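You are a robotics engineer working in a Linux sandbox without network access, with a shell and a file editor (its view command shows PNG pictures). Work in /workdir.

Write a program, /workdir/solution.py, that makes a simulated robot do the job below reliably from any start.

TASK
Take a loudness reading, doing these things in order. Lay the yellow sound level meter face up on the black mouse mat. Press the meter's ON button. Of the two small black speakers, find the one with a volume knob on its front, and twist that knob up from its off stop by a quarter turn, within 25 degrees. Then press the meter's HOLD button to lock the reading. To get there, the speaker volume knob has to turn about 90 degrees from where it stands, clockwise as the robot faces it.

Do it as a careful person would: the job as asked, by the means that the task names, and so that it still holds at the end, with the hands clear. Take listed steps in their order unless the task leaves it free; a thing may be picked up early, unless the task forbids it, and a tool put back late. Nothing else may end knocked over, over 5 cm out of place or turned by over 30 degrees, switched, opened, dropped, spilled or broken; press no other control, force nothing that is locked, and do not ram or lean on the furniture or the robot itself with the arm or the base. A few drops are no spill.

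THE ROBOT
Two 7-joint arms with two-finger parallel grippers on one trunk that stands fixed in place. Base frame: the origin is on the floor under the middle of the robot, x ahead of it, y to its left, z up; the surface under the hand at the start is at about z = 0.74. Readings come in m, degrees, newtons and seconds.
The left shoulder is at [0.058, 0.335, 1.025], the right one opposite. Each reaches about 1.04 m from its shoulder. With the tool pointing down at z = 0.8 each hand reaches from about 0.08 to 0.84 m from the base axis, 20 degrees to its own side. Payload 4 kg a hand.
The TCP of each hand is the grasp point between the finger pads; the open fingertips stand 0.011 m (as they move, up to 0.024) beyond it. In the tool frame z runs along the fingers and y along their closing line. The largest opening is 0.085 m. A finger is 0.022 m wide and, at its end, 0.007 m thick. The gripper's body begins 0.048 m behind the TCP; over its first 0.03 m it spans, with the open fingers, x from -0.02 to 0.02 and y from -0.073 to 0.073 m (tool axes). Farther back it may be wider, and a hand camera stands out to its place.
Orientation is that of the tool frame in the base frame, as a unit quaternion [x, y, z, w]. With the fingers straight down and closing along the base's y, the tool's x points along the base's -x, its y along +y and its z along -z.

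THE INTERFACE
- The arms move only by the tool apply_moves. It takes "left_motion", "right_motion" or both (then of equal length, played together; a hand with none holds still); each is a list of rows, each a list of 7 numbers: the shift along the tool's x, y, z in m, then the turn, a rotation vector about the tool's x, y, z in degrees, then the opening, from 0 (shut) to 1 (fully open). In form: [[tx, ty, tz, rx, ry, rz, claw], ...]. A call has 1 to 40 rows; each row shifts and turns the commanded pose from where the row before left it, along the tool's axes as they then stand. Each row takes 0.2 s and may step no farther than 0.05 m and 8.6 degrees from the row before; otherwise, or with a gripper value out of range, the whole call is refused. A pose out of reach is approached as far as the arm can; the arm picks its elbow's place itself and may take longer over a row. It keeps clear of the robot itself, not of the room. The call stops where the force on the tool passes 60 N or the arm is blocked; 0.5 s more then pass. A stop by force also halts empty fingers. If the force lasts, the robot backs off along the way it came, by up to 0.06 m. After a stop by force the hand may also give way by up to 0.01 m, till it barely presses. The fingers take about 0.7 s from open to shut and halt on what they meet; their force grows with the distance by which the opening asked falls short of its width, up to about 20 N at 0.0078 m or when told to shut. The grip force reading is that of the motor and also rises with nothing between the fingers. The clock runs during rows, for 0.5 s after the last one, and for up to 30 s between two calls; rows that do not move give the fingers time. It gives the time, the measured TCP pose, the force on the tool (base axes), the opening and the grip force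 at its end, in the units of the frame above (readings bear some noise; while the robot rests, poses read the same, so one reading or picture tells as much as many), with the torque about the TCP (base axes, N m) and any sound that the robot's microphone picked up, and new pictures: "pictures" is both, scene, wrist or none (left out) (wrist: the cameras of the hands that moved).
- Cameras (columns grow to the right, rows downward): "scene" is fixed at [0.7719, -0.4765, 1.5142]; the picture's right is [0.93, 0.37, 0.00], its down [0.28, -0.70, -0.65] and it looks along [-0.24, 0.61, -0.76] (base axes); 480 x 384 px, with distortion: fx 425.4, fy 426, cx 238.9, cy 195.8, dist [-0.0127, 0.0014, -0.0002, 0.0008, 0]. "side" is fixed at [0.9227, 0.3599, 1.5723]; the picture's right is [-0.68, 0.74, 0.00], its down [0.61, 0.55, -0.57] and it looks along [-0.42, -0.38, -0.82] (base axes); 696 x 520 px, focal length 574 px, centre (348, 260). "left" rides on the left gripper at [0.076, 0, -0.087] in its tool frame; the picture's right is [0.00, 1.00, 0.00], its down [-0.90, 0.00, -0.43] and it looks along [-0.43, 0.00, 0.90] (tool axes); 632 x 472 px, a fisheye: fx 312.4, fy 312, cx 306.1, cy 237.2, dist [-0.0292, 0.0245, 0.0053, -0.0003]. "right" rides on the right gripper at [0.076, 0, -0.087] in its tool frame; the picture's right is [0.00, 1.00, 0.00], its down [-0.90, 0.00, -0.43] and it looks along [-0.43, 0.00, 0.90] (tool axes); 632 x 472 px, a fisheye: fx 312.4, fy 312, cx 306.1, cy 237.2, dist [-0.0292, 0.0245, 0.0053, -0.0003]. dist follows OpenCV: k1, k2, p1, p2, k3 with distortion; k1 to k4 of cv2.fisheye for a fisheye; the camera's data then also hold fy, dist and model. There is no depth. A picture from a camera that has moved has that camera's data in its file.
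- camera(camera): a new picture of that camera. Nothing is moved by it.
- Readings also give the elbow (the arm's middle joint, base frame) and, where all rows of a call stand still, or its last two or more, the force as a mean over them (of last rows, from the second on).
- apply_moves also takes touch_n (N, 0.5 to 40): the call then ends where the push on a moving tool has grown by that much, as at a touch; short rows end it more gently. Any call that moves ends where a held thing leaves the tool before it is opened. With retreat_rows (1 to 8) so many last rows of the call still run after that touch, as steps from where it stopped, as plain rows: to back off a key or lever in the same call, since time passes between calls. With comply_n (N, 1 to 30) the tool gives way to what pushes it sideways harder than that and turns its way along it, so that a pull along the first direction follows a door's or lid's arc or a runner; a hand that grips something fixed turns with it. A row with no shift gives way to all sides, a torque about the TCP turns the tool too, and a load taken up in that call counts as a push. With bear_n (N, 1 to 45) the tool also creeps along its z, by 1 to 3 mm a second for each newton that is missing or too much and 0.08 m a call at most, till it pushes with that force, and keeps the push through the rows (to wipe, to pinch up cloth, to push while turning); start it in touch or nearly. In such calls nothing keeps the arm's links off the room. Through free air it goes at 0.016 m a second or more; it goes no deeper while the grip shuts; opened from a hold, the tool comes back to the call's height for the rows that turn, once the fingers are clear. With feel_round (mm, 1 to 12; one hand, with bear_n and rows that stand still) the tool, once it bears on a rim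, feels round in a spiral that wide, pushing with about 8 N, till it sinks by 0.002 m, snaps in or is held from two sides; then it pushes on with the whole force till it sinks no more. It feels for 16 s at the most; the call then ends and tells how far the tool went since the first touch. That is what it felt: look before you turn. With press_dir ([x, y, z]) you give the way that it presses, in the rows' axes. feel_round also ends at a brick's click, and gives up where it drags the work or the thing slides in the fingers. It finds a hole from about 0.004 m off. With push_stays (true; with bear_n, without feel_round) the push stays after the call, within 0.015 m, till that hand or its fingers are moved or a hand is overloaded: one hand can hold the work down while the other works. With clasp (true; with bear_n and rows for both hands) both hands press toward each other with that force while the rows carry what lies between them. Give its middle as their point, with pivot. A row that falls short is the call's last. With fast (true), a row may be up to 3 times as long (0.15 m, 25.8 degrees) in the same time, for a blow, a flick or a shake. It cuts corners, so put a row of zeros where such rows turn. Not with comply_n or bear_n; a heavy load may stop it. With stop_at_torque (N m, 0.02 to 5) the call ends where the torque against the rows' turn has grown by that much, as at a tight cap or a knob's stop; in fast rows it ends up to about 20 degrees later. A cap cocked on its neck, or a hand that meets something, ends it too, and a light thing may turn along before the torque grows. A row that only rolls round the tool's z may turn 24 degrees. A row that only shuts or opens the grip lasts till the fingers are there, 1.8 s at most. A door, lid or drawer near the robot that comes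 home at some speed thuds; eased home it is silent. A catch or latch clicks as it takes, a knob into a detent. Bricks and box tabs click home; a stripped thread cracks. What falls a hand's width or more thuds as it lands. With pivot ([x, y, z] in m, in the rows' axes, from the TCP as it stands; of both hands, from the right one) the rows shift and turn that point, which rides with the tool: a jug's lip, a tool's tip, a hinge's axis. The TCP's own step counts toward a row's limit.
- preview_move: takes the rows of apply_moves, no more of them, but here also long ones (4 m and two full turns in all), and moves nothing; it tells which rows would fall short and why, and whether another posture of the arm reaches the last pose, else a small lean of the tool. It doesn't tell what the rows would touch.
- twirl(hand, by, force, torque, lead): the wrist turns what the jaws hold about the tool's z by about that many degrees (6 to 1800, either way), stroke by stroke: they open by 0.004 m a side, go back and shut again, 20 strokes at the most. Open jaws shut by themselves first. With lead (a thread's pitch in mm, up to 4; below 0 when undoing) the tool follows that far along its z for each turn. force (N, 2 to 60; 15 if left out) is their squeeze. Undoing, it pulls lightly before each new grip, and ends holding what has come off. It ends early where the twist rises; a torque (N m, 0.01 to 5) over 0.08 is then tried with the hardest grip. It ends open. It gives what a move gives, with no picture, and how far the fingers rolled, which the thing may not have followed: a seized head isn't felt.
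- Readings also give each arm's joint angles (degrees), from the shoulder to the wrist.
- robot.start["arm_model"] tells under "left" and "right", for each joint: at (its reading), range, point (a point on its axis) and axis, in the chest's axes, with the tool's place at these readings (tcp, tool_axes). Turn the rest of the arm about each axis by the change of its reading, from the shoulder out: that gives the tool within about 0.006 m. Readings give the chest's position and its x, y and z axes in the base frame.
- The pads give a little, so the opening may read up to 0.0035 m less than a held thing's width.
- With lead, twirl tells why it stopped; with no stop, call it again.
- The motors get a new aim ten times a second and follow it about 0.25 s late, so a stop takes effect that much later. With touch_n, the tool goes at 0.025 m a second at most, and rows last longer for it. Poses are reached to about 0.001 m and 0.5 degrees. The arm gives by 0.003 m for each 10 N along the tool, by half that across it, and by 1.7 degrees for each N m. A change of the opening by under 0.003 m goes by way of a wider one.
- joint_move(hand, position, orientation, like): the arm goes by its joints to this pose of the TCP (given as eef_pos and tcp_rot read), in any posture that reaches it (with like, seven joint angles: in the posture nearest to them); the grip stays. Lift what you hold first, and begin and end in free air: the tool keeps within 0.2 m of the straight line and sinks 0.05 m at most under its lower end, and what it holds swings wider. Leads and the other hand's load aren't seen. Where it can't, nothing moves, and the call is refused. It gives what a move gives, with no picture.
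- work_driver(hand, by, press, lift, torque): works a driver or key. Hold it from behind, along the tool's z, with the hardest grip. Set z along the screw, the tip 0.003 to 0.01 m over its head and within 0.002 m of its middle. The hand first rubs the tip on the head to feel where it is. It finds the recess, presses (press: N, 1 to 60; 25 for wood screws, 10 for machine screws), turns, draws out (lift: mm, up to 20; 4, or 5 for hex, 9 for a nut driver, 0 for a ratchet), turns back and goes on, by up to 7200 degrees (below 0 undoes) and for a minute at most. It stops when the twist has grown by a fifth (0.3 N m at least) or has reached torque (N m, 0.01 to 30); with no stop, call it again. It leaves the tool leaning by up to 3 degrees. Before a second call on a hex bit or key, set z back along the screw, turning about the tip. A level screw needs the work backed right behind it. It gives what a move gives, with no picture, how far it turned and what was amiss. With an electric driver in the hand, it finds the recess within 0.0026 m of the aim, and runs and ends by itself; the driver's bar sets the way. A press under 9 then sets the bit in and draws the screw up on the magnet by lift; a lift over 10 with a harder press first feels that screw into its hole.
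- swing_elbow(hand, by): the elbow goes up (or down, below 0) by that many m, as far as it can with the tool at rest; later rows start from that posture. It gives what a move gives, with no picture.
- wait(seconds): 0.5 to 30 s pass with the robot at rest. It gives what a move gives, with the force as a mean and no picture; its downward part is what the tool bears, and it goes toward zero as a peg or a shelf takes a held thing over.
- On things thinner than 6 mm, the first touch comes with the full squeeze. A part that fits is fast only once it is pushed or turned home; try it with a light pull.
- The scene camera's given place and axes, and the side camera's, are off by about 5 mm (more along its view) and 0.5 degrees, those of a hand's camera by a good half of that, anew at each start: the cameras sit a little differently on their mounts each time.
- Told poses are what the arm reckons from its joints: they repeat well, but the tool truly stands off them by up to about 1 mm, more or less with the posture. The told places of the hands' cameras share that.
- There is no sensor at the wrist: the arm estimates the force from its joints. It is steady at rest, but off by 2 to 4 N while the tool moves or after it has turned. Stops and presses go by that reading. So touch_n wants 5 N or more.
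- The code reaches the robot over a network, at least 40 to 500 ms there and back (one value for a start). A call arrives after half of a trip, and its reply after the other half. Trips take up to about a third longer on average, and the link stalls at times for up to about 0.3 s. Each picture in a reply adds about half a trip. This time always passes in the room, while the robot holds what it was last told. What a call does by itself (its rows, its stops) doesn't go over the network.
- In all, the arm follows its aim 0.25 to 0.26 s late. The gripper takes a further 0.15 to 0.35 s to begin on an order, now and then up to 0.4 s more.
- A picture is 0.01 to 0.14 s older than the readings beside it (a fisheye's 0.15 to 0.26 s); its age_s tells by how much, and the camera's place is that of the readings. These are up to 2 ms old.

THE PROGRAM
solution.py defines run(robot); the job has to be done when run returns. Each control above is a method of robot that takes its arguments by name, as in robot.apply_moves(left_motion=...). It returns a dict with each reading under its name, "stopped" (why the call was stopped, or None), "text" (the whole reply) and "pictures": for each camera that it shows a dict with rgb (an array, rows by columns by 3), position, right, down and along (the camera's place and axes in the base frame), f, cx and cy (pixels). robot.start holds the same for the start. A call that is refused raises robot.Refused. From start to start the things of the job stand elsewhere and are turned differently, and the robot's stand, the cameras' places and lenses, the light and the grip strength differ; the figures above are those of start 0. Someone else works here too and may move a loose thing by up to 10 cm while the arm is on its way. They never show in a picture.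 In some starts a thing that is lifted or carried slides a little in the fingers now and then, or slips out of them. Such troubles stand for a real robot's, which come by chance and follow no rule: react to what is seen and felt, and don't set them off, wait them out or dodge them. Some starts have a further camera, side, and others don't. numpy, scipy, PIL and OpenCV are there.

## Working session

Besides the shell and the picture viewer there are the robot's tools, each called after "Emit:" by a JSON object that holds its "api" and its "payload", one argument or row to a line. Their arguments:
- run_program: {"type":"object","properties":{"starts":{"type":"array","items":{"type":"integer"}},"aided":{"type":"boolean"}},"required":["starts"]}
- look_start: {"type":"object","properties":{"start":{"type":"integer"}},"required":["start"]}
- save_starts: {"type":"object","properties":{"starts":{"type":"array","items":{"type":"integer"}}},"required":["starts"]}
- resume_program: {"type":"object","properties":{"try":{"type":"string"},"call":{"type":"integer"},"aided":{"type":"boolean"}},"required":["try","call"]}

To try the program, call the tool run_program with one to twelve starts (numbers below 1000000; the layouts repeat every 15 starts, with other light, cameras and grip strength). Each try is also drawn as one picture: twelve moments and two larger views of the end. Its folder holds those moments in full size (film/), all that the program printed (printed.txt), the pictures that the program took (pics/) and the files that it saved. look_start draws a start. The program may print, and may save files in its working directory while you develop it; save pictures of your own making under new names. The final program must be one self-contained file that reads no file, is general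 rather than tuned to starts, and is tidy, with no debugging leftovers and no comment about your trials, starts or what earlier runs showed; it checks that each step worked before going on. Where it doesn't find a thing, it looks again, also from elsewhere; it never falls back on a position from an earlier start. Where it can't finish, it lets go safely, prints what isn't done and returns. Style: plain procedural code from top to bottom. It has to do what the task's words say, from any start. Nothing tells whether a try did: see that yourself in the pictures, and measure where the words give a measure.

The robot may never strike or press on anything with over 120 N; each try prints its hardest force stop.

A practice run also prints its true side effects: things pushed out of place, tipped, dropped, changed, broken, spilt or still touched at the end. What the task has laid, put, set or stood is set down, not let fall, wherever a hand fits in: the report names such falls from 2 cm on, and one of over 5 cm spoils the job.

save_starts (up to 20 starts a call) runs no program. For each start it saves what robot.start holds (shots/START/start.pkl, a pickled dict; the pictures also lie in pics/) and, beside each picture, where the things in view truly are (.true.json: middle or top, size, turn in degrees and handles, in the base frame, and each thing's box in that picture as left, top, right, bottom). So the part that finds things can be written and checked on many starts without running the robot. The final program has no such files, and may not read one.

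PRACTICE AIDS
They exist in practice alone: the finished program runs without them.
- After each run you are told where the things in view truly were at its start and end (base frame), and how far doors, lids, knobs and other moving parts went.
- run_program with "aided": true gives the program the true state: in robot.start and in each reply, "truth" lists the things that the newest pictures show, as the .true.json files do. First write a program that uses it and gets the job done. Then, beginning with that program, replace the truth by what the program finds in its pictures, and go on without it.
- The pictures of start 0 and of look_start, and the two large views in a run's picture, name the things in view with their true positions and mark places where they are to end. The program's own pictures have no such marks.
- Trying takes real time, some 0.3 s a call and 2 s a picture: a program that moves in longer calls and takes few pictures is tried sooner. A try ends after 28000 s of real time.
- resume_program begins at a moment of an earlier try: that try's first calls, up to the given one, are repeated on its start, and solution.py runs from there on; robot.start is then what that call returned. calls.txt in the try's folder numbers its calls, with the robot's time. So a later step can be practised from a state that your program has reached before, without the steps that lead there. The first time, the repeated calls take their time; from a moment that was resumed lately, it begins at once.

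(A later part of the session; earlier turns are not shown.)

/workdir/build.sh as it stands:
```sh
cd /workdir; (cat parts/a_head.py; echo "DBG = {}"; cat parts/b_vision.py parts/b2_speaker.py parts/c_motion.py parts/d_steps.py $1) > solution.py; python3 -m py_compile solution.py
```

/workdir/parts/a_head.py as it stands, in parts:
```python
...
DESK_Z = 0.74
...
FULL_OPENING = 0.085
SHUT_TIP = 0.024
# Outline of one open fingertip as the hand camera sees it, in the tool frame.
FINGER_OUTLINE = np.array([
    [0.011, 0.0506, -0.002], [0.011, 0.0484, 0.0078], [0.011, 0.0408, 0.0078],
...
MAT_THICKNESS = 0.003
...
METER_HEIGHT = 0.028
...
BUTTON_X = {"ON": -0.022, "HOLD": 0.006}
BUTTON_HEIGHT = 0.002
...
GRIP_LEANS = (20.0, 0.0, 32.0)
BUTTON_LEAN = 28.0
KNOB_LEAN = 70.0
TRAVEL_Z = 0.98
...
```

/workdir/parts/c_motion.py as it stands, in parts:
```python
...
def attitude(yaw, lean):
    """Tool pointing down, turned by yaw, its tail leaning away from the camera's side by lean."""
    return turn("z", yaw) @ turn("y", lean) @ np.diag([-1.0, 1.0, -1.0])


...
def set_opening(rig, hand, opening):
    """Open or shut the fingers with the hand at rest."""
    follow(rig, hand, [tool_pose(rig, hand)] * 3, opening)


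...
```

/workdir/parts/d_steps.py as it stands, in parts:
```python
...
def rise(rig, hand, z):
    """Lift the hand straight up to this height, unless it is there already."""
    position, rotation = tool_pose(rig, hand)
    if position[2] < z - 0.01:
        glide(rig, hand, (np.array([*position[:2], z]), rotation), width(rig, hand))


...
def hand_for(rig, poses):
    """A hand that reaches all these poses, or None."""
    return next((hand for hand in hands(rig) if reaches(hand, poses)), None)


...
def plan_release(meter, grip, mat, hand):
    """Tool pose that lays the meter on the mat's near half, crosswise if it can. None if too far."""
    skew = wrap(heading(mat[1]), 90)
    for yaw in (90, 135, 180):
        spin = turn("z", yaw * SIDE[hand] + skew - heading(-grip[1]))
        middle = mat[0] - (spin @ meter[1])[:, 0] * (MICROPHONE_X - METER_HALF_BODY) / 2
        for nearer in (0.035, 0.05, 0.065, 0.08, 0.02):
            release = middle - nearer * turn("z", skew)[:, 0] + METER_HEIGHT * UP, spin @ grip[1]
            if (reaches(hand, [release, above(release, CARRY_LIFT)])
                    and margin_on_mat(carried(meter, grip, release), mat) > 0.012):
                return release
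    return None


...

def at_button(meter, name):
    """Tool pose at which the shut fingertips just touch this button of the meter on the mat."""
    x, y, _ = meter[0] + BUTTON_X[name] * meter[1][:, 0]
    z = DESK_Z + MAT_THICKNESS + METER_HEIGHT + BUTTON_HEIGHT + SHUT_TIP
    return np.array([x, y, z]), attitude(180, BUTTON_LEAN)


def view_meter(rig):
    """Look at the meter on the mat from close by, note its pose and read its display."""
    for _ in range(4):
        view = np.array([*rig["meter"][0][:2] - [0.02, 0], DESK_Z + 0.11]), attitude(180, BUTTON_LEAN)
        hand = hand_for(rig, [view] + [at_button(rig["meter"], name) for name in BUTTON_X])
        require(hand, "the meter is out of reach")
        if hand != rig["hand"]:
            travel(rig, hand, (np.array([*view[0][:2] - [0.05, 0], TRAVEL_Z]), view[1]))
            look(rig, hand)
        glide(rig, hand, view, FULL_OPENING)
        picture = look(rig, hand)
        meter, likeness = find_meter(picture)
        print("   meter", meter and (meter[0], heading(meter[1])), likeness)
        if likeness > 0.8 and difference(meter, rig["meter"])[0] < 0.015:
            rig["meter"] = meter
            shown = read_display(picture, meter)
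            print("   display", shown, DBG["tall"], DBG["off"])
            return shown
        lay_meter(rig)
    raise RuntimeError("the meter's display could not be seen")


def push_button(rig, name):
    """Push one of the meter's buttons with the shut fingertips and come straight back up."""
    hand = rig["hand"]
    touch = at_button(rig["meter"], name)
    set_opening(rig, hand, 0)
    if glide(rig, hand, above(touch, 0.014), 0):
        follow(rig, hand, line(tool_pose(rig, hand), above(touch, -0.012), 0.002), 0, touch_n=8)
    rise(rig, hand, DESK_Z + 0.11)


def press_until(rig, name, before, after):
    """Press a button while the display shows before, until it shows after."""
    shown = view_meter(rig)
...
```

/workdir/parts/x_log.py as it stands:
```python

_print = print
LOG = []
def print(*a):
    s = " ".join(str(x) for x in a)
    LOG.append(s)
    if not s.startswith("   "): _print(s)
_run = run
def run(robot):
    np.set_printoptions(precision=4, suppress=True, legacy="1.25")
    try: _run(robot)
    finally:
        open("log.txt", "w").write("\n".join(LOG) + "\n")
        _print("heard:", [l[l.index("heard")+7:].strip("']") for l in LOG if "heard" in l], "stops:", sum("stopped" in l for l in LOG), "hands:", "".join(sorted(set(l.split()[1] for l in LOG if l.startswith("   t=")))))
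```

Emit:
{"api": "run_program", "payload": {
  "starts": [6,14,5,8]
}}

```text
start 6: the program ran to its end; ended at 178 s after 82 calls; force stops 0; side effects: none; picture: runs/013_start6/film.png
truly, at the start (base frame, m): sound level meter middle [0.301, 0.136, 0.754], turned 51.0 degrees; mouse mat middle [0.661, 0.006, 0.741], turned -90.0 degrees; meter power button middle [0.335, 0.108, 0.769], slid to -0.0 (shut 0.0, open 0.001); speaker volume knob middle [0.923, 0.052, 0.782], turned to 0.0 degrees (shut 0.0, open 270.0); meter hold button middle [0.313, 0.126, 0.769], slid to -0.0 (shut 0.0, open 0.001); blue usb stick middle [0.515, -0.175, 0.744], turned 10.0 degrees; play button middle [0.634, -0.228, 0.755], slid to -0.0 (shut 0.0, open 0.001); player volume knob middle [0.63, -0.256, 0.759], turned to 200.0 degrees (shut 0.0, open 270.0); music player middle [0.66, -0.24, 0.747], turned -90.0 degrees; player lead mini plug middle [0.714, -0.224, 0.747], turned -90.0 degrees; keyboard middle [0.565, 0.45, 0.753], turned -88.0 degrees; charging plug middle [0.751, -0.275, 0.743], turned 95.0 degrees; computer mouse middle [0.35, -0.35, 0.759], turned -90.0 degrees; earbud cord middle [0.74, 0.204, 0.743]; player lead middle [0.82, -0.126, 0.742]; right earbud middle [0.755, 0.154, 0.752], turned -90.0 degrees
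truly, at the end (base frame, m): sound level meter middle [0.626, -0.001, 0.757], turned 0.0 degrees; mouse mat middle [0.661, 0.006, 0.741], turned -90.0 degrees; meter power button middle [0.626, -0.045, 0.772], slid to -0.0 (shut 0.0, open 0.001); speaker volume knob middle [0.923, 0.052, 0.782], turned to 89.9 degrees (shut 0.0, open 270.0); meter hold button middle [0.626, -0.017, 0.772], slid to -0.0 (shut 0.0, open 0.001); keyboard middle [0.565, 0.45, 0.753], turned -88.0 degrees; blue usb stick middle [0.515, -0.175, 0.744], turned 10.0 degrees; play button middle [0.634, -0.228, 0.755], slid to -0.0 (shut 0.0, open 0.001); player volume knob middle [0.63, -0.256, 0.759], turned to 200.0 degrees (shut 0.0, open 270.0); music player middle [0.66, -0.24, 0.747], turned -90.0 degrees; right earbud middle [0.755, 0.154, 0.752], turned -90.0 degrees; earbud cord middle [0.74, 0.204, 0.743]; player lead mini plug middle [0.714, -0.224, 0.747], turned -90.0 degrees; cord clip middle [0.773, 0.204, 0.744], turned -93.0 degrees; player lead middle [0.82, -0.126, 0.742]; sponge middle [0.688, 0.69, 0.756]
truly, parts that move: meter power button slides from 0 (shut) to 1 (open) mm: -0 at the start, -0 to 1.1 on the way, -0 at the end; speaker volume knob turns from 0 (shut) to 270 (open) degrees: 0 at the start, 0 to 89.9 on the way, 89.9 at the end; meter hold button slides from 0 (shut) to 1 (open) mm: -0 at the start, -0 to 1 on the way, -0 at the end; play button slides from 0 (shut) to 1 (open) mm: -0 at the start, -0 to -0 on the way, -0 at the end; player volume knob turns from 0 (shut) to 270 (open) degrees: 200 at the start, 200 to 200 on the way, 200 at the end; earbud power button slides from 0 (shut) to 1 (open) mm: -0 at the start, -0 to -0 on the way, -0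 at the end; lamp arm turns from 0 (shut) to 70 (open) degrees: 0 at the start, 0 to 0 on the way, 0 at the end; fourth mixer level knob turns from 0 (shut) to 270 (open) degrees: 145 at the start, 145 to 145 on the way, 145 at the end
Done: lay the meter on the mat.
Done: press ON.
Done: turn the speaker's knob up a quarter turn.
Done: press HOLD.
heard: ["click', 'stopped in row 12 (right hand): the force on the tool changed by as much as was asked; the commanded pose now ", "click', 'stopped in row 10 (right hand): the force on the tool changed by as much as was asked; the commanded pose now "] stops: 3 hands: lr

start 14: the program ran to its end; ended at 189 s after 85 calls; force stops 0; side effects: none; picture: runs/013_start14/film.png
truly, at the start (base frame, m): sound level meter middle [0.286, 0.217, 0.754], turned -128.0 degrees; mouse mat middle [0.661, 0.056, 0.741], turned -90.0 degrees; meter power button middle [0.251, 0.244, 0.769], slid to -0.0 (shut 0.0, open 0.001); speaker volume knob middle [0.923, 0.102, 0.782], turned to 0.0 degrees (shut 0.0, open 270.0); meter hold button middle [0.273, 0.227, 0.769], slid to -0.0 (shut 0.0, open 0.001); keyboard middle [0.565, 0.5, 0.753], turned -88.0 degrees; earbud cord middle [0.74, 0.254, 0.743]; left earbud middle [0.802, 0.302, 0.753], turned -90.0 degrees; cord clip middle [0.773, 0.254, 0.744], turned -93.0 degrees; blue usb stick middle [0.515, -0.125, 0.744], turned 10.0 degrees; black headphones middle [0.784, 0.6, 0.783], turned -90.0 degrees; earbud cord middle [0.799, 0.252, 0.744]; right earbud middle [0.755, 0.204, 0.752], turned -90.0 degrees; earbud cord middle [0.835, 0.259, 0.742]; sponge middle [0.688, 0.74, 0.756]; computer mouse middle [0.35, -0.3, 0.759], turned -90.0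 degrees
truly, at the end (base frame, m): sound level meter middle [0.625, 0.057, 0.757], turned -180.0 degrees; mouse mat middle [0.661, 0.056, 0.741], turned -90.0 degrees; meter power button middle [0.624, 0.102, 0.772], slid to -0.0 (shut 0.0, open 0.001); speaker volume knob middle [0.924, 0.105, 0.782], turned to 91.4 degrees (shut 0.0, open 270.0); meter hold button middle [0.625, 0.074, 0.772], slid to -0.0 (shut 0.0, open 0.001); computer mouse middle [0.35, -0.3, 0.759], turned -90.0 degrees; blue usb stick middle [0.515, -0.125, 0.744], turned 10.0 degrees; play button middle [0.634, -0.178, 0.755], slid to -0.0 (shut 0.0, open 0.001); yellow patch lead middle [0.657, -0.393, 0.743]; green patch lead middle [0.673, -0.525, 0.743]; player volume knob middle [0.63, -0.206, 0.759], turned to 200.0 degrees (shut 0.0, open 270.0); right earbud middle [0.755, 0.204, 0.752], turned -90.0 degrees; music player middle [0.66, -0.19, 0.747], turned -90.0 degrees; earbud cord middle [0.74, 0.254, 0.743]; player lead mini plug middle [0.714, -0.174, 0.747], turned -90.0 degrees; left plug of the green patch lead middle [0.737, -0.484, 0.745], turned -108.0 degrees
truly, parts that move: meter power button slides from 0 (shut) to 1 (open) mm: -0 at the start, -0 to 0.9 on the way, -0 at the end; speaker volume knob turns from 0 (shut) to 270 (open) degrees: 0 at the start, 0 to 91.4 on the way, 91.4 at the end; meter hold button slides from 0 (shut) to 1 (open) mm: -0 at the start, -0 to 0.9 on the way, -0 at the end; play button slides from 0 (shut) to 1 (open) mm: -0 at the start, -0 to -0 on the way, -0 at the end; player volume knob turns from 0 (shut) to 270 (open) degrees: 200 at the start, 200 to 200 on the way, 200 at the end; earbud power button slides from 0 (shut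) to 1 (open) mm: -0 at the start, -0 to -0 on the way, -0 at the end; lamp arm turns from 0 (shut) to 70 (open) degrees: 0 at the start, 0 to 0 on the way, 0 at the end; fourth mixer level knob turns from 0 (shut) to 270 (open) degrees: 145 at the start, 145 to 145 on the way, 145 at the end
Done: lay the meter on the mat.
Done: press ON.
Done: turn the speaker's knob up a quarter turn.
Done: press HOLD.
heard: ["click', 'stopped in row 11 (right hand): the force on the tool changed by as much as was asked; the commanded pose now ", "click', 'stopped in row 10 (left hand): the force on the tool changed by as much as was asked; the commanded pose now l"] stops: 3 hands: lr

start 5: the program ran to its end; ended at 170 s after 79 calls; force stops 0; side effects: none; picture: runs/013_start5/film.png
truly, at the start (base frame, m): sound level meter middle [0.467, -0.061, 0.754], turned 108.0 degrees; mouse mat middle [0.711, -0.044, 0.741], turned -90.0 degrees; meter power button middle [0.509, -0.047, 0.769], slid to -0.0 (shut 0.0, open 0.001); speaker volume knob middle [0.973, 0.002, 0.782], turned to 0.0 degrees (shut 0.0, open 270.0); meter hold button middle [0.482, -0.056, 0.769], slid to -0.0 (shut 0.0, open 0.001); blue usb stick middle [0.565, -0.225, 0.744], turned 10.0 degrees; play button middle [0.684, -0.278, 0.755], slid to -0.0 (shut 0.0, open 0.001); player volume knob middle [0.68, -0.306, 0.759], turned to 200.0 degrees (shut 0.0, open 270.0); music player middle [0.71, -0.29, 0.747], turned -90.0 degrees; computer mouse middle [0.4, -0.4, 0.759], turned -90.0 degrees; player lead mini plug middle [0.764, -0.274, 0.747], turned -90.0 degrees; keyboard middle [0.615, 0.4, 0.753], turned -88.0 degrees; charging plug middle [0.801, -0.325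, 0.743], turned 95.0 degrees; earbud cord middle [0.79, 0.154, 0.743]; yellow patch lead middle [0.707, -0.493, 0.743]; player lead middle [0.87, -0.176, 0.742]
truly, at the end (base frame, m): sound level meter middle [0.677, -0.047, 0.757], turned 0.0 degrees; mouse mat middle [0.711, -0.044, 0.741], turned -90.0 degrees; meter power button middle [0.677, -0.091, 0.772], slid to -0.0 (shut 0.0, open 0.001); speaker volume knob middle [0.973, 0.003, 0.782], turned to 90.7 degrees (shut 0.0, open 270.0); meter hold button middle [0.677, -0.063, 0.772], slid to -0.0 (shut 0.0, open 0.001); computer mouse middle [0.4, -0.4, 0.759], turned -90.0 degrees; blue usb stick middle [0.565, -0.225, 0.744], turned 10.0 degrees; play button middle [0.684, -0.278, 0.755], slid to -0.0 (shut 0.0, open 0.001); player volume knob middle [0.68, -0.306, 0.759], turned to 200.0 degrees (shut 0.0, open 270.0); right earbud middle [0.805, 0.104, 0.752], turned -90.0 degrees; music player middle [0.71, -0.29, 0.747], turned -90.0 degrees; yellow patch lead middle [0.707, -0.493, 0.743]; earbud cord middle [0.79, 0.154, 0.743]; player lead mini plug middle [0.764, -0.274, 0.747], turned -90.0 degrees; cord clip middle [0.823, 0.154, 0.744], turned -93.0 degrees; player lead middle [0.87, -0.176, 0.742]
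truly, parts that move: meter power button slides from 0 (shut) to 1 (open) mm: -0 at the start, -0 to 1 on the way, -0 at the end; speaker volume knob turns from 0 (shut) to 270 (open) degrees: 0 at the start, 0 to 90.7 on the way, 90.7 at the end; meter hold button slides from 0 (shut) to 1 (open) mm: -0 at the start, -0 to 1 on the way, -0 at the end; play button slides from 0 (shut) to 1 (open) mm: -0 at the start, -0 to -0 on the way, -0 at the end; player volume knob turns from 0 (shut) to 270 (open) degrees: 200 at the start, 200 to 200 on the way, 200 at the end; earbud power button slides from 0 (shut) to 1 (open) mm: -0 at the start, -0 to -0 on the way, -0 at the end; fourth mixer level knob turns from 0 (shut) to 270 (open) degrees: 145 at the start, 145 to 145 on the way, 145 at the end; third mixer level knob turns from 0 (shut) to 270 (open) degrees: 268 at the start, 268 to 268 on the way, 268 at the end
Done: lay the meter on the mat.
Done: press ON.
Done: turn the speaker's knob up a quarter turn.
Done: press HOLD.
heard: ["click', 'stopped in row 12 (left hand): the force on the tool changed by as much as was asked; the commanded pose now l", "click', 'stopped in row 12 (left hand): the force on the tool changed by as much as was asked; the commanded pose now l"] stops: 4 hands: lr

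start 8: the program ran to its end; ended at 169 s after 81 calls; force stops 0; side effects: none; picture: runs/013_start8/film.png
truly, at the start (base frame, m): sound level meter middle [0.424, -0.126, 0.754], turned -79.0 degrees; mouse mat middle [0.733, 0.03, 0.741], turned -95.0 degrees; meter power button middle [0.38, -0.134, 0.769], slid to -0.0 (shut 0.0, open 0.001); speaker volume knob middle [0.973, 0.102, 0.782], turned to 0.0 degrees (shut 0.0, open 270.0); meter hold button middle [0.408, -0.129, 0.769], slid to -0.0 (shut 0.0, open 0.001); computer mouse middle [0.4, -0.3, 0.759], turned -90.0 degrees; blue usb stick middle [0.565, -0.125, 0.744], turned 10.0 degrees; player volume knob middle [0.68, -0.206, 0.759], turned to 200.0 degrees (shut 0.0, open 270.0); play button middle [0.684, -0.178, 0.755], slid to -0.0 (shut 0.0, open 0.001); music player middle [0.71, -0.19, 0.747], turned -90.0 degrees; player lead mini plug middle [0.764, -0.174, 0.747], turned -90.0 degrees; yellow patch lead middle [0.707, -0.393, 0.743]; charging plug middle [0.801, -0.225, 0.743], turned 95.0 degrees; keyboard middle [0.615, 0.5, 0.753], turned -88.0 degrees; earbud cord middle [0.79, 0.254, 0.743]; left plug of the yellow patch lead middle [0.822, -0.363, 0.745], turned -78.0 degrees
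truly, at the end (base frame, m): sound level meter middle [0.698, 0.034, 0.757], turned 174.0 degrees; mouse mat middle [0.733, 0.03, 0.741], turned -95.0 degrees; meter power button middle [0.702, 0.078, 0.772], slid to -0.0 (shut 0.0, open 0.001); speaker volume knob middle [0.973, 0.102, 0.782], turned to 92.3 degrees (shut 0.0, open 270.0); meter hold button middle [0.7, 0.05, 0.772], slid to -0.0 (shut 0.0, open 0.001); blue usb stick middle [0.565, -0.125, 0.744], turned 10.0 degrees; computer mouse middle [0.4, -0.3, 0.759], turned -90.0 degrees; play button middle [0.684, -0.178, 0.755], slid to -0.0 (shut 0.0, open 0.001); player volume knob middle [0.68, -0.206, 0.759], turned to 200.0 degrees (shut 0.0, open 270.0); music player middle [0.71, -0.19, 0.747], turned -90.0 degrees; player lead mini plug middle [0.764, -0.174, 0.747], turned -90.0 degrees; right earbud middle [0.805, 0.204, 0.752], turned -90.0 degrees; earbud cord middle [0.79, 0.254, 0.743]; yellow patch lead middle [0.707, -0.393, 0.743]; player lead middle [0.87, -0.076, 0.742]; green patch lead middle [0.723, -0.525, 0.743]
truly, parts that move: meter power button slides from 0 (shut) to 1 (open) mm: -0 at the start, -0 to 1 on the way, -0 at the end; speaker volume knob turns from 0 (shut) to 270 (open) degrees: 0 at the start, 0 to 92.3 on the way, 92.3 at the end; meter hold button slides from 0 (shut) to 1 (open) mm: -0 at the start, -0 to 1 on the way, -0 at the end; player volume knob turns from 0 (shut) to 270 (open) degrees: 200 at the start, 200 to 200 on the way, 200 at the end; play button slides from 0 (shut) to 1 (open) mm: -0 at the start, -0 to -0 on the way, -0 at the end; monitor power button slides from 0 (shut) to 1 (open) mm: -0 at the start, -0 to -0 on the way, -0 at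 the end; lamp arm turns from 0 (shut) to 70 (open) degrees: 0 at the start, 0 to 0 on the way, 0 at the end; fourth mixer level knob turns from 0 (shut) to 270 (open) degrees: 145 at the start, 145 to 145 on the way, 145 at the end
Done: lay the meter on the mat.
Done: press ON.
Done: turn the speaker's knob up a quarter turn.
Done: press HOLD.
heard: ["click', 'stopped in row 11 (left hand): the force on the tool changed by as much as was asked; the commanded pose now l", "click', 'stopped in row 10 (left hand): the force on the tool changed by as much as was asked; the commanded pose now l"] stops: 3 hands: lr
```

```bash
cd /workdir && ls runs/013_start14; cut -c1-190 runs/013_start14/log.txt
```

```text
calls.txt
film
film.png
log.txt
pics
printed.txt
solution.py
   mount left [ 81.6   4.  -96.3] 0.626984126984127
   t=7.1 r [0.3995, -0.4808, 0.9799] off 0.9mm 0.0 w=0.0853 g=0.0 F=[0.8, -0.2, -0.4] q=[-28, 13, -5, 105, 1, 62, 158] 
   t=12.9 l [0.5004, 0.0599, 0.9802] off 0.5mm 0.2 w=0.0853 g=0.0 F=[0.1, -3.2, -2.0] q=[44, 21, 8, 97, 12, 47, -45] 
   t=14.0 l [0.5005, 0.0602, 0.9802] off 0.3mm 0.1 w=0.0853 g=0.1 F=[0.4, -3.4, -2.0] q=[44, 21, 8, 97, 12, 47, -45] 
   mount left [ 77.1   1.6 -90.2] 0.9841269841269841
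   mat (array([0.66 , 0.056, 0.743]), 89.99999999999999) 0.9568796157836914
   t=33.4 l [0.3996, 0.4804, 0.9801] off 0.6mm 0.2 w=0.0853 g=0.0 F=[-1.7, -0.9, -1.4] q=[-30, 13, -7, 105, 2, 62, 157] 
   t=38.1 r [0.2694, 0.2338, 0.9479] off 0.3mm 0.1 w=0.0853 g=0.1 F=[0.4, -3.3, 0.8] q=[62, 42, 4, 67, -24, 71, 91] 
   t=39.2 r [0.2696, 0.2337, 0.9481] off 0.3mm 0.1 w=0.0853 g=0.0 F=[0.1, -2.6, 1.2] q=[62, 42, 4, 67, -24, 71, 91] 
   t=40.6 r [0.2694, 0.2338, 0.8777] off 0.4mm 0.1 w=0.0853 g=0.0 F=[-0.7, -1.8, 3.4] q=[62, 46, 4, 73, -26, 62, 96] 
   mount right [ 77.7   0.6 -85.5] 0.9047619047619048
   meter (array([0.2672, 0.2309, 0.7695]), -37.91756396110648) 0.9613578749150353
   t=43.3 r [0.2671, 0.2306, 0.8232] off 0.4mm 0.2 w=0.0853 g=0.0 F=[-1.9, -0.5, 1.1] q=[61, 49, 2, 77, -27, 54, 98] 
   mount right [ 77.7   0.5 -85.5] 0.9126984126984127
   meter (array([0.2674, 0.2309, 0.7695]), -37.89075412858023) 0.9620367502285884
   t=45.8 r [0.2682, 0.2316, 0.7929] off 1.0mm 0.3 w=0.0853 g=0.1 F=[0.1, -2.1, 0.7] q=[61, 52, 3, 77, -28, 52, 101] 
   mount right [ 77.6   0.6 -85.4] 1.0
   meter (array([0.2677, 0.231 , 0.7695]), -37.9766272219182) 0.9491121089242149
   t=48.8 r [0.2663, 0.2298, 0.7674] off 2.0mm 0.2 w=0.0853 g=0.0 F=[-0.8, 0.7, 1.3] q=[60, 54, 2, 78, -29, 48, 102] 
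   t=50.6 r [0.2669, 0.23, 0.768] off 0.9mm 0.0 w=0.052 g=39.2 F=[-0.9, -0.1, 0.6] q=[60, 54, 2, 78, -29, 49, 102] 
   t=52.1 r [0.2668, 0.2307, 0.8025] off 0.9mm 0.0 w=0.052 g=39.1 F=[-1.9, 0.0, -2.8] q=[61, 51, 2, 77, -27, 52, 100] 
   t=56.9 r [0.6248, 0.0802, 0.8018] off 1.5mm 0.3 w=0.052 g=39.1 F=[-0.9, -1.6, -0.7] q=[35, 60, 17, 58, -38, 59, 81] 
   mat (array([0.66 , 0.056, 0.743]), 89.99999999999999, 0.048948072222081654) 0.8411328792572021
   t=64.0 r [0.6253, 0.0809, 0.771] off 7.1mm 0.4 w=0.052 g=38.8 F=[-1.5, 1.0, 2.0] q=[35, 62, 15, 59, -39, 56, 83] ['stopped in row 19 (right hand): the force on the tool changed by as much
   t=65.8 r [0.6246, 0.0804, 0.7712] off 0.9mm 0.3 w=0.0853 g=0.0 F=[0.2, 0.9, 0.3] q=[35, 62, 15, 59, -38, 56, 82] 
   t=67.2 r [0.6253, 0.0806, 0.8403] off 0.8mm 0.1 w=0.0853 g=0.0 F=[-1.2, -0.7, -0.8] q=[35, 57, 16, 56, -36, 63, 78] 
   t=68.9 r [0.5946, 0.0802, 0.9595] off 0.9mm 0.0 w=0.0853 g=0.0 F=[0.2, 0.2, 0.1] q=[37, 47, 18, 55, -33, 73, 72] 
   t=76.0 r [0.5001, 0.0558, 0.9799] off 0.2mm 0.3 w=0.0853 g=0.1 F=[-0.1, 0.6, -0.6] q=[54, 31, 8, 80, 12, 56, -53] 
   t=77.2 r [0.5002, 0.0557, 0.9796] off 0.3mm 0.0 w=0.0853 g=0.1 F=[-0.6, 0.5, -0.8] q=[54, 31, 8, 80, 12, 56, -53] 
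   mat (array([0.66 , 0.056, 0.743]), 89.99999999999999) 0.8962392807006836
   on mat [0.6252 0.0799 0.7695] 0.04791866128401111
Done: lay the meter on the mat.
   t=82.9 r [0.6057, 0.0804, 0.8504] off 0.8mm 0.4 w=0.0853 g=0.0 F=[-1.8, -0.5, 0.9] q=[52, 49, 13, 77, 16, 36, -58] 
   meter (array([0.6248, 0.0798, 0.7695]), -89.91990997657908) 0.9101994295532609
   display OFF 0.8707362 0.8168898840621263
   t=86.9 r [0.6054, 0.0805, 0.8508] off 0.5mm 0.2 w=0.0 g=35.0 F=[-1.8, -0.1, 0.7] q=[53, 49, 13, 77, 16, 36, -58] 
   t=88.0 r [0.6246, 0.102, 0.8101] off 0.9mm 0.4 w=0.0 g=35.3 F=[0.0, 0.1, 0.8] q=[52, 55, 13, 71, 16, 36, -58] 
   t=90.8 r [0.6246, 0.1023, 0.7988] off 13.8mm 0.2 w=0.0 g=34.3 F=[-1.3, -0.5, 1.8] q=[52, 56, 13, 71, 16, 35, -59] ['heard: click', 'stopped in row 11 (right hand): the force on the tool c
   t=91.9 r [0.6249, 0.1019, 0.8499] off 0.5mm 0.1 w=0.0 g=35.3 F=[-1.3, -1.3, -0.5] q=[52, 52, 12, 69, 16, 41, -56] 
   t=92.9 r [0.6045, 0.0802, 0.8503] off 0.6mm 0.3 w=0.0833 g=0.0 F=[-0.8, 1.8, -0.7] q=[52, 49, 13, 77, 16, 36, -57] 
   meter (array([0.6256, 0.0805, 0.7695]), -89.79856993047319) 0.8095682682413463
   display number 1.1868762 0.18724003472128484
Done: press ON.
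   t=96.2 r [0.5744, 0.0804, 0.9599] off 0.2mm 0.4 w=0.0853 g=0.2 F=[-1.5, -0.6, -0.8] q=[55, 39, 13, 74, 16, 49, -55] 
   t=102.7 r [0.6204, 0.0501, 0.9597] off 0.5mm 0.1 w=0.0853 g=0.1 F=[-0.4, 1.1, -0.1] q=[35, 46, -29, 100, -70, -65, 47] 
   t=103.8 r [0.6204, 0.0503, 0.9597] off 0.2mm 0.1 w=0.0853 g=0.1 F=[-0.6, 1.0, 0.1] q=[35, 46, -29, 100, -70, -65, 47] 
   speaker [0.9299 0.1037 0.7771] 0.75585127 [0.9167 0.1031 0.7872] -4.126349477478186 0.8292132480194904
   t=113.8 r [0.4003, -0.4801, 0.98] off 0.3mm 0.2 w=0.0853 g=0.1 F=[0.8, 1.7, -2.0] q=[-30, 13, -8, 105, 2, 62, 157] 
   t=121.5 l [0.6302, 0.1029, 0.9625] off 1.0mm 0.2 w=0.0853 g=0.0 F=[-0.1, -3.4, -2.4] q=[33, 37, -8, 123, -47, -58, 20] 
   t=122.7 l [0.6304, 0.1034, 0.963] off 0.7mm 0.1 w=0.0853 g=0.0 F=[-0.2, -4.2, -2.6] q=[33, 37, -8, 123, -47, -58, 20] 
   t=123.9 l [0.6602, 0.1044, 0.9584] off 0.8mm 0.3 w=0.0853 g=0.0 F=[-0.7, -5.7, -1.8] q=[31, 39, -7, 119, -45, -56, 20] 
   t=126.6 l [0.7984, 0.103, 0.8378] off 0.7mm 0.3 w=0.0853 g=0.0 F=[-0.1, -4.3, -1.5] q=[25, 61, -3, 94, -35, -50, 18] 
   knob [0.9175 0.1024 0.7852] -0.0 0.86 -141.16982663159308 [52.4  2.  52.2]
   t=128.9 l [0.8652, 0.1029, 0.8033] off 0.6mm 0.2 w=0.036 g=0.1 F=[-0.6, -3.7, -1.8] q=[23, 69, -2, 78, -34, -42, 20] 
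   knob [0.9187 0.102  0.7836] 0.5 0.85 -141.13621626657448 [50.2  1.5 45.1]
   t=131.1 l [0.8844, 0.1034, 0.7925] off 0.8mm 0.1 w=0.036 g=0.0 F=[-0.7, -3.1, -0.7] q=[12, 74, -16, 75, -22, -45, -4] 
   t=133.1 l [0.9022, 0.104, 0.7902] off 0.3mm 0.2 w=0.036 g=0.1 F=[0.7, -1.0, -0.6] q=[12, 75, -16, 71, -22, -42, -3] 
   t=134.7 l [0.902, 0.104, 0.79] off 0.3mm 0.5 w=0.0231 g=41.1 F=[0.6, -1.0, -0.9] q=[12, 75, -16, 71, -21, -42, -3] 
   t=138.0 l [0.9025, 0.101, 0.7909] off 0.5mm 0.5 w=0.0231 g=41.1 F=[1.9, -1.5, -2.9] q=[27, 74, 7, 66, -47, -35, 40] 
   t=140.6 l [0.9026, 0.101, 0.7913] off 0.4mm 0.6 w=0.0364 g=0.0 F=[0.2, -1.7, 0.3] q=[27, 74, 7, 66, -46, -35, 39] 
   t=142.1 l [0.8777, 0.1007, 0.7958] off 0.8mm 0.2 w=0.0364 g=0.0 F=[0.4, -1.3, -1.2] q=[28, 72, 6, 73, -44, -39, 36] 
   t=143.5 l [0.8665, 0.1011, 0.8002] off 1.2mm 0.3 w=0.0364 g=0.0 F=[0.4, -0.9, -1.0] q=[24, 70, -1, 77, -37, -42, 21] 
   knob [0.9183 0.1037 0.7828] 1.1 0.85 -98.88414945085162 [50.8  2.1 44. ]
   t=145.6 l [0.8843, 0.1053, 0.793] off 1.0mm 0.1 w=0.0364 g=0.0 F=[0.6, -1.2, -3.4] q=[13, 73, -14, 76, -22, -45, -5] 
   t=147.6 l [0.9013, 0.1058, 0.7892] off 0.4mm 0.1 w=0.0364 g=0.0 F=[-1.3, 1.2, 1.8] q=[13, 75, -14, 71, -23, -42, -5] 
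   t=149.3 l [0.9011, 0.1053, 0.7895] off 0.6mm 0.2 w=0.0231 g=43.6 F=[-1.8, -0.5, 2.1] q=[13, 75, -14, 71, -23, -42, -5] 
   t=152.1 l [0.9023, 0.1033, 0.79] off 1.4mm 0.3 w=0.0231 g=44.0 F=[-0.3, 1.0, 1.1] q=[28, 75, 9, 66, -49, -34, 39] 
   t=153.7 l [0.902, 0.1022, 0.7903] off 1.2mm 0.2 w=0.0364 g=0.0 F=[0.5, 0.3, 0.0] q=[28, 75, 9, 66, -49, -34, 39] 
   t=155.2 l [0.8773, 0.1015, 0.7939] off 0.3mm 0.0 w=0.0364 g=0.0 F=[-1.0, 1.3, 1.7] q=[30, 72, 8, 72, -46, -38, 36] 
   t=156.6 l [0.8666, 0.103, 0.8004] off 0.6mm 0.3 w=0.0364 g=0.1 F=[-1.5, -0.3, 1.8] q=[25, 70, 1, 77, -38, -41, 20] 
   knob [0.9199 0.1046 0.7835] 1.7 0.85 -49.992085706608975 [50.9  1.9 41.4]
Done: turn the speaker's knob up a quarter turn.
   t=159.6 l [0.6596, 0.1024, 0.9603] off 0.8mm 0.1 w=0.0364 g=0.1 F=[-0.1, -1.0, 1.2] q=[35, 39, -2, 118, -47, -54, 19] 
   t=165.4 l [0.5004, 0.0558, 0.9798] off 0.5mm 0.2 w=0.0364 g=0.0 F=[-1.0, 1.1, 1.1] q=[44, 21, 8, 96, 13, 47, -45] 
   t=167.4 l [0.5004, 0.0557, 0.9798] off 0.1mm 0.0 w=0.0853 g=0.0 F=[-1.1, 1.2, 1.0] q=[45, 21, 8, 96, 13, 47, -45] 
   mat (array([0.66 , 0.056, 0.743]), 89.99999999999999) 0.9235445261001587
   on mat [0.6243 0.0803 0.7695] 0.0483377334951461
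   t=172.6 l [0.6041, 0.0813, 0.8506] off 1.1mm 0.4 w=0.0853 g=0.0 F=[0.2, 1.6, 1.2] q=[41, 38, 14, 100, 18, 20, -48] 
   meter (array([0.6243, 0.0798, 0.7695]), -89.45379911770326) 0.9257034265060476
   display number 0.93258137 0.14904009667897206
   t=176.7 l [0.6039, 0.0812, 0.8508] off 0.3mm 0.0 w=0.0 g=35.5 F=[0.3, 1.4, 1.2] q=[41, 38, 14, 100, 18, 20, -48] 
   t=177.8 l [0.6245, 0.0735, 0.8104] off 0.7mm 0.2 w=0.0 g=35.6 F=[-1.2, 2.8, 2.0] q=[40, 44, 14, 97, 18, 16, -48] 
   t=180.5 l [0.6248, 0.0737, 0.7988] off 13.8mm 0.2 w=0.0 g=34.4 F=[0.5, -0.4, 1.6] q=[40, 46, 15, 98, 18, 14, -49] ['heard: click', 'stopped in row 10 (left hand): the force on the tool ch
   t=181.6 l [0.6247, 0.0736, 0.8497] off 0.3mm 0.0 w=0.0 g=35.5 F=[1.2, -2.2, 1.2] q=[39, 40, 13, 96, 17, 21, -46] 
   t=183.1 l [0.604, 0.0795, 0.8497] off 0.5mm 0.4 w=0.0853 g=0.1 F=[1.3, -3.2, 1.0] q=[41, 38, 14, 100, 18, 20, -47] 
   meter (array([0.6248, 0.0796, 0.7695]), -89.55285175935289) 0.9247965687339833
   display HOLD 0.07857414 0.1328680773643468
   t=186.3 l [0.5733, 0.0795, 0.9603] off 0.8mm 0.0 w=0.0853 g=0.1 F=[1.4, -1.7, 0.0] q=[42, 26, 12, 98, 17, 35, -44] 
   t=187.7 l [0.5, 0.0562, 0.9803] off 0.4mm 0.2 w=0.0853 g=0.1 F=[1.3, -1.3, 2.0] q=[46, 21, 9, 97, 12, 47, -45] 
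   t=188.9 l [0.5001, 0.056, 0.9801] off 0.3mm 0.0 w=0.0853 g=0.1 F=[1.5, -1.4, 1.5] q=[46, 21, 9, 96, 12, 47, -45] 
   mat (array([0.66 , 0.056, 0.743]), 89.99999999999999) 0.9282392263412476
   on mat [0.6243 0.0801 0.7695] 0.04812393254808241
Done: press HOLD.
```

View /workdir/runs/013_start14/film.png

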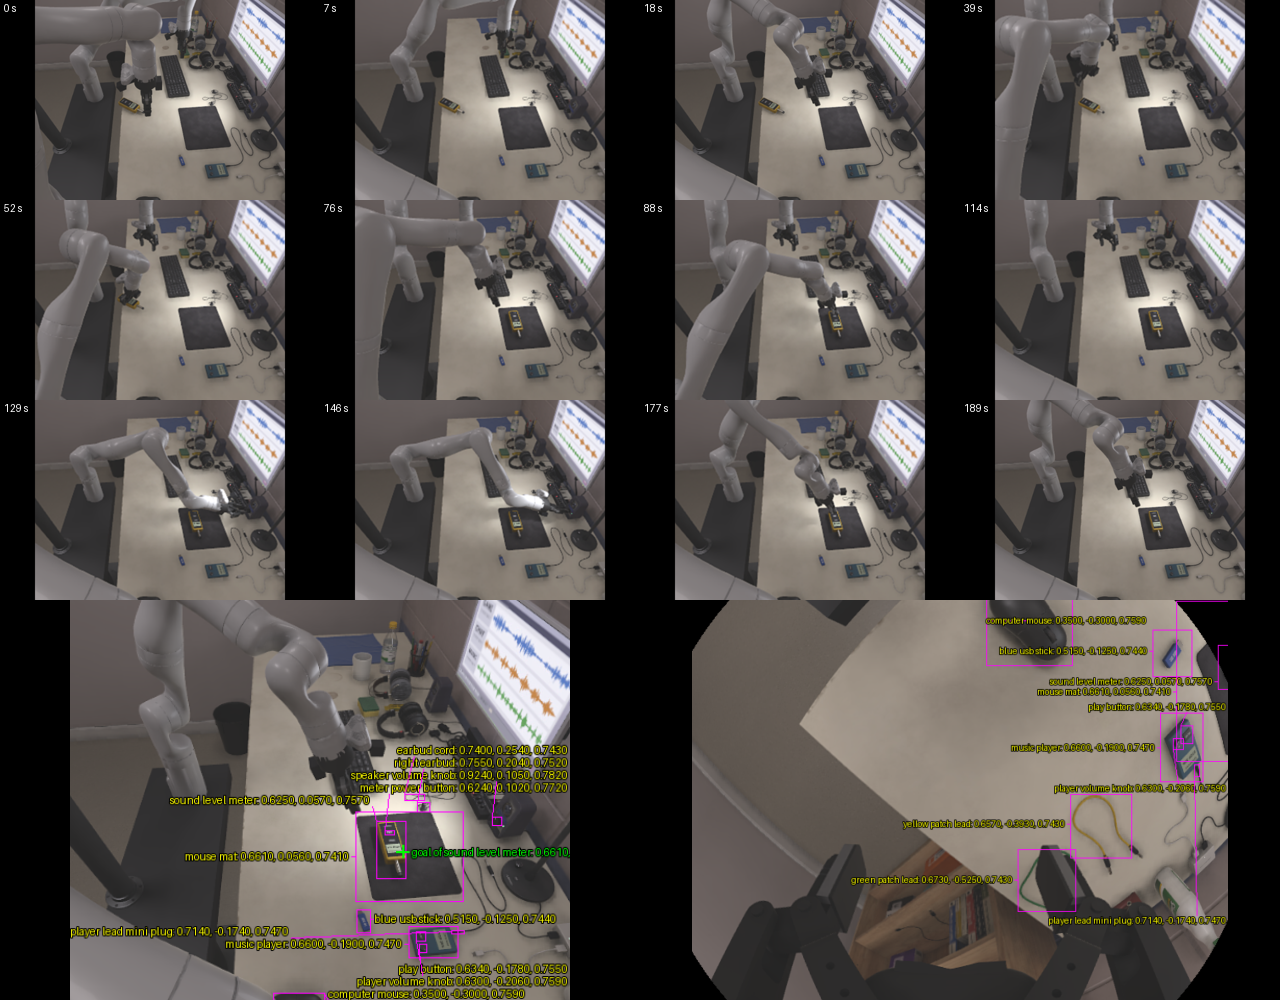

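```bash
cd /workdir && python3 - <<'E'
a=open('parts/a_head.py').read()
a=a.replace("BUTTON_LEAN = 28.0\n","")
a=a.replace("SHUT_TIP = 0.024\n","SHUT_TIP = 0.024\nSHUT_CORNER = np.array([-0.010, 0.0, 0.023])\n")
open('parts/a_head.py','w').write(a)
d=open('parts/d_steps.py').read()
old=d[d.index("def at_button("):d.index("def view_meter(")]
d=d.replace(old,'''def at_button(meter, name):
    """Tool pose at which the lower corner of the shut fingertips just touches this button.

    The farther away the meter lies, the more the tool leans toward the robot.
    """
    x, y, _ = meter[0] + BUTTON_X[name] * meter[1][:, 0]
    top = np.array([x, y, DESK_Z + MAT_THICKNESS + METER_HEIGHT + BUTTON_HEIGHT])
    rotation = attitude(180, np.interp(meter[0][0], (0.60, 0.76), (15, 30)))
    return top - rotation @ SHUT_CORNER, rotation


''')
d=d.replace("""        view = np.array([*rig["meter"][0][:2] - [0.02, 0], DESK_Z + 0.11]), attitude(180, BUTTON_LEAN)
        hand = hand_for(rig, [view] + [at_button(rig["meter"], name) for name in BUTTON_X])
""","""        touches = [at_button(rig["meter"], name) for name in BUTTON_X]
        view = np.array([*rig["meter"][0][:2] - [0.025, 0], DESK_Z + 0.11]), touches[0][1]
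        hand = hand_for(rig, [view] + touches)
""")
d=d.replace("""    rise(rig, hand, DESK_Z + 0.11)


def press_until""","""    rise(rig, hand, DESK_Z + 0.11)
    set_opening(rig, hand, FULL_OPENING)


def press_until""")
d=d.replace("for nearer in (0.035, 0.05, 0.065, 0.08, 0.02):","for nearer in (0.015, 0.03, 0.045, 0.06, 0.08):")
open('parts/d_steps.py','w').write(d)
x=open('parts/x_log.py').read()
x=x.replace('''[l[l.index("heard")+7:].strip("']") for l in LOG if "heard" in l]''','''[l[l.index("heard")+7:].split("'")[0] for l in LOG if "heard" in l]''')
x=x.replace('''"hands:", "".join(sorted(set(l.split()[1] for l in LOG if l.startswith("   t=")))))''','''"meter looks:", sum(l.startswith("   meter") for l in LOG), "knob looks:", sum(l.startswith("   knob") for l in LOG))''')
open('parts/x_log.py','w').write(x)
E
sh build.sh parts/x_log.py; python3 t5.py | grep -v "{}"
```

```text
14 ('r', 20.0, -90, 'r') {('none', False): 11}
```

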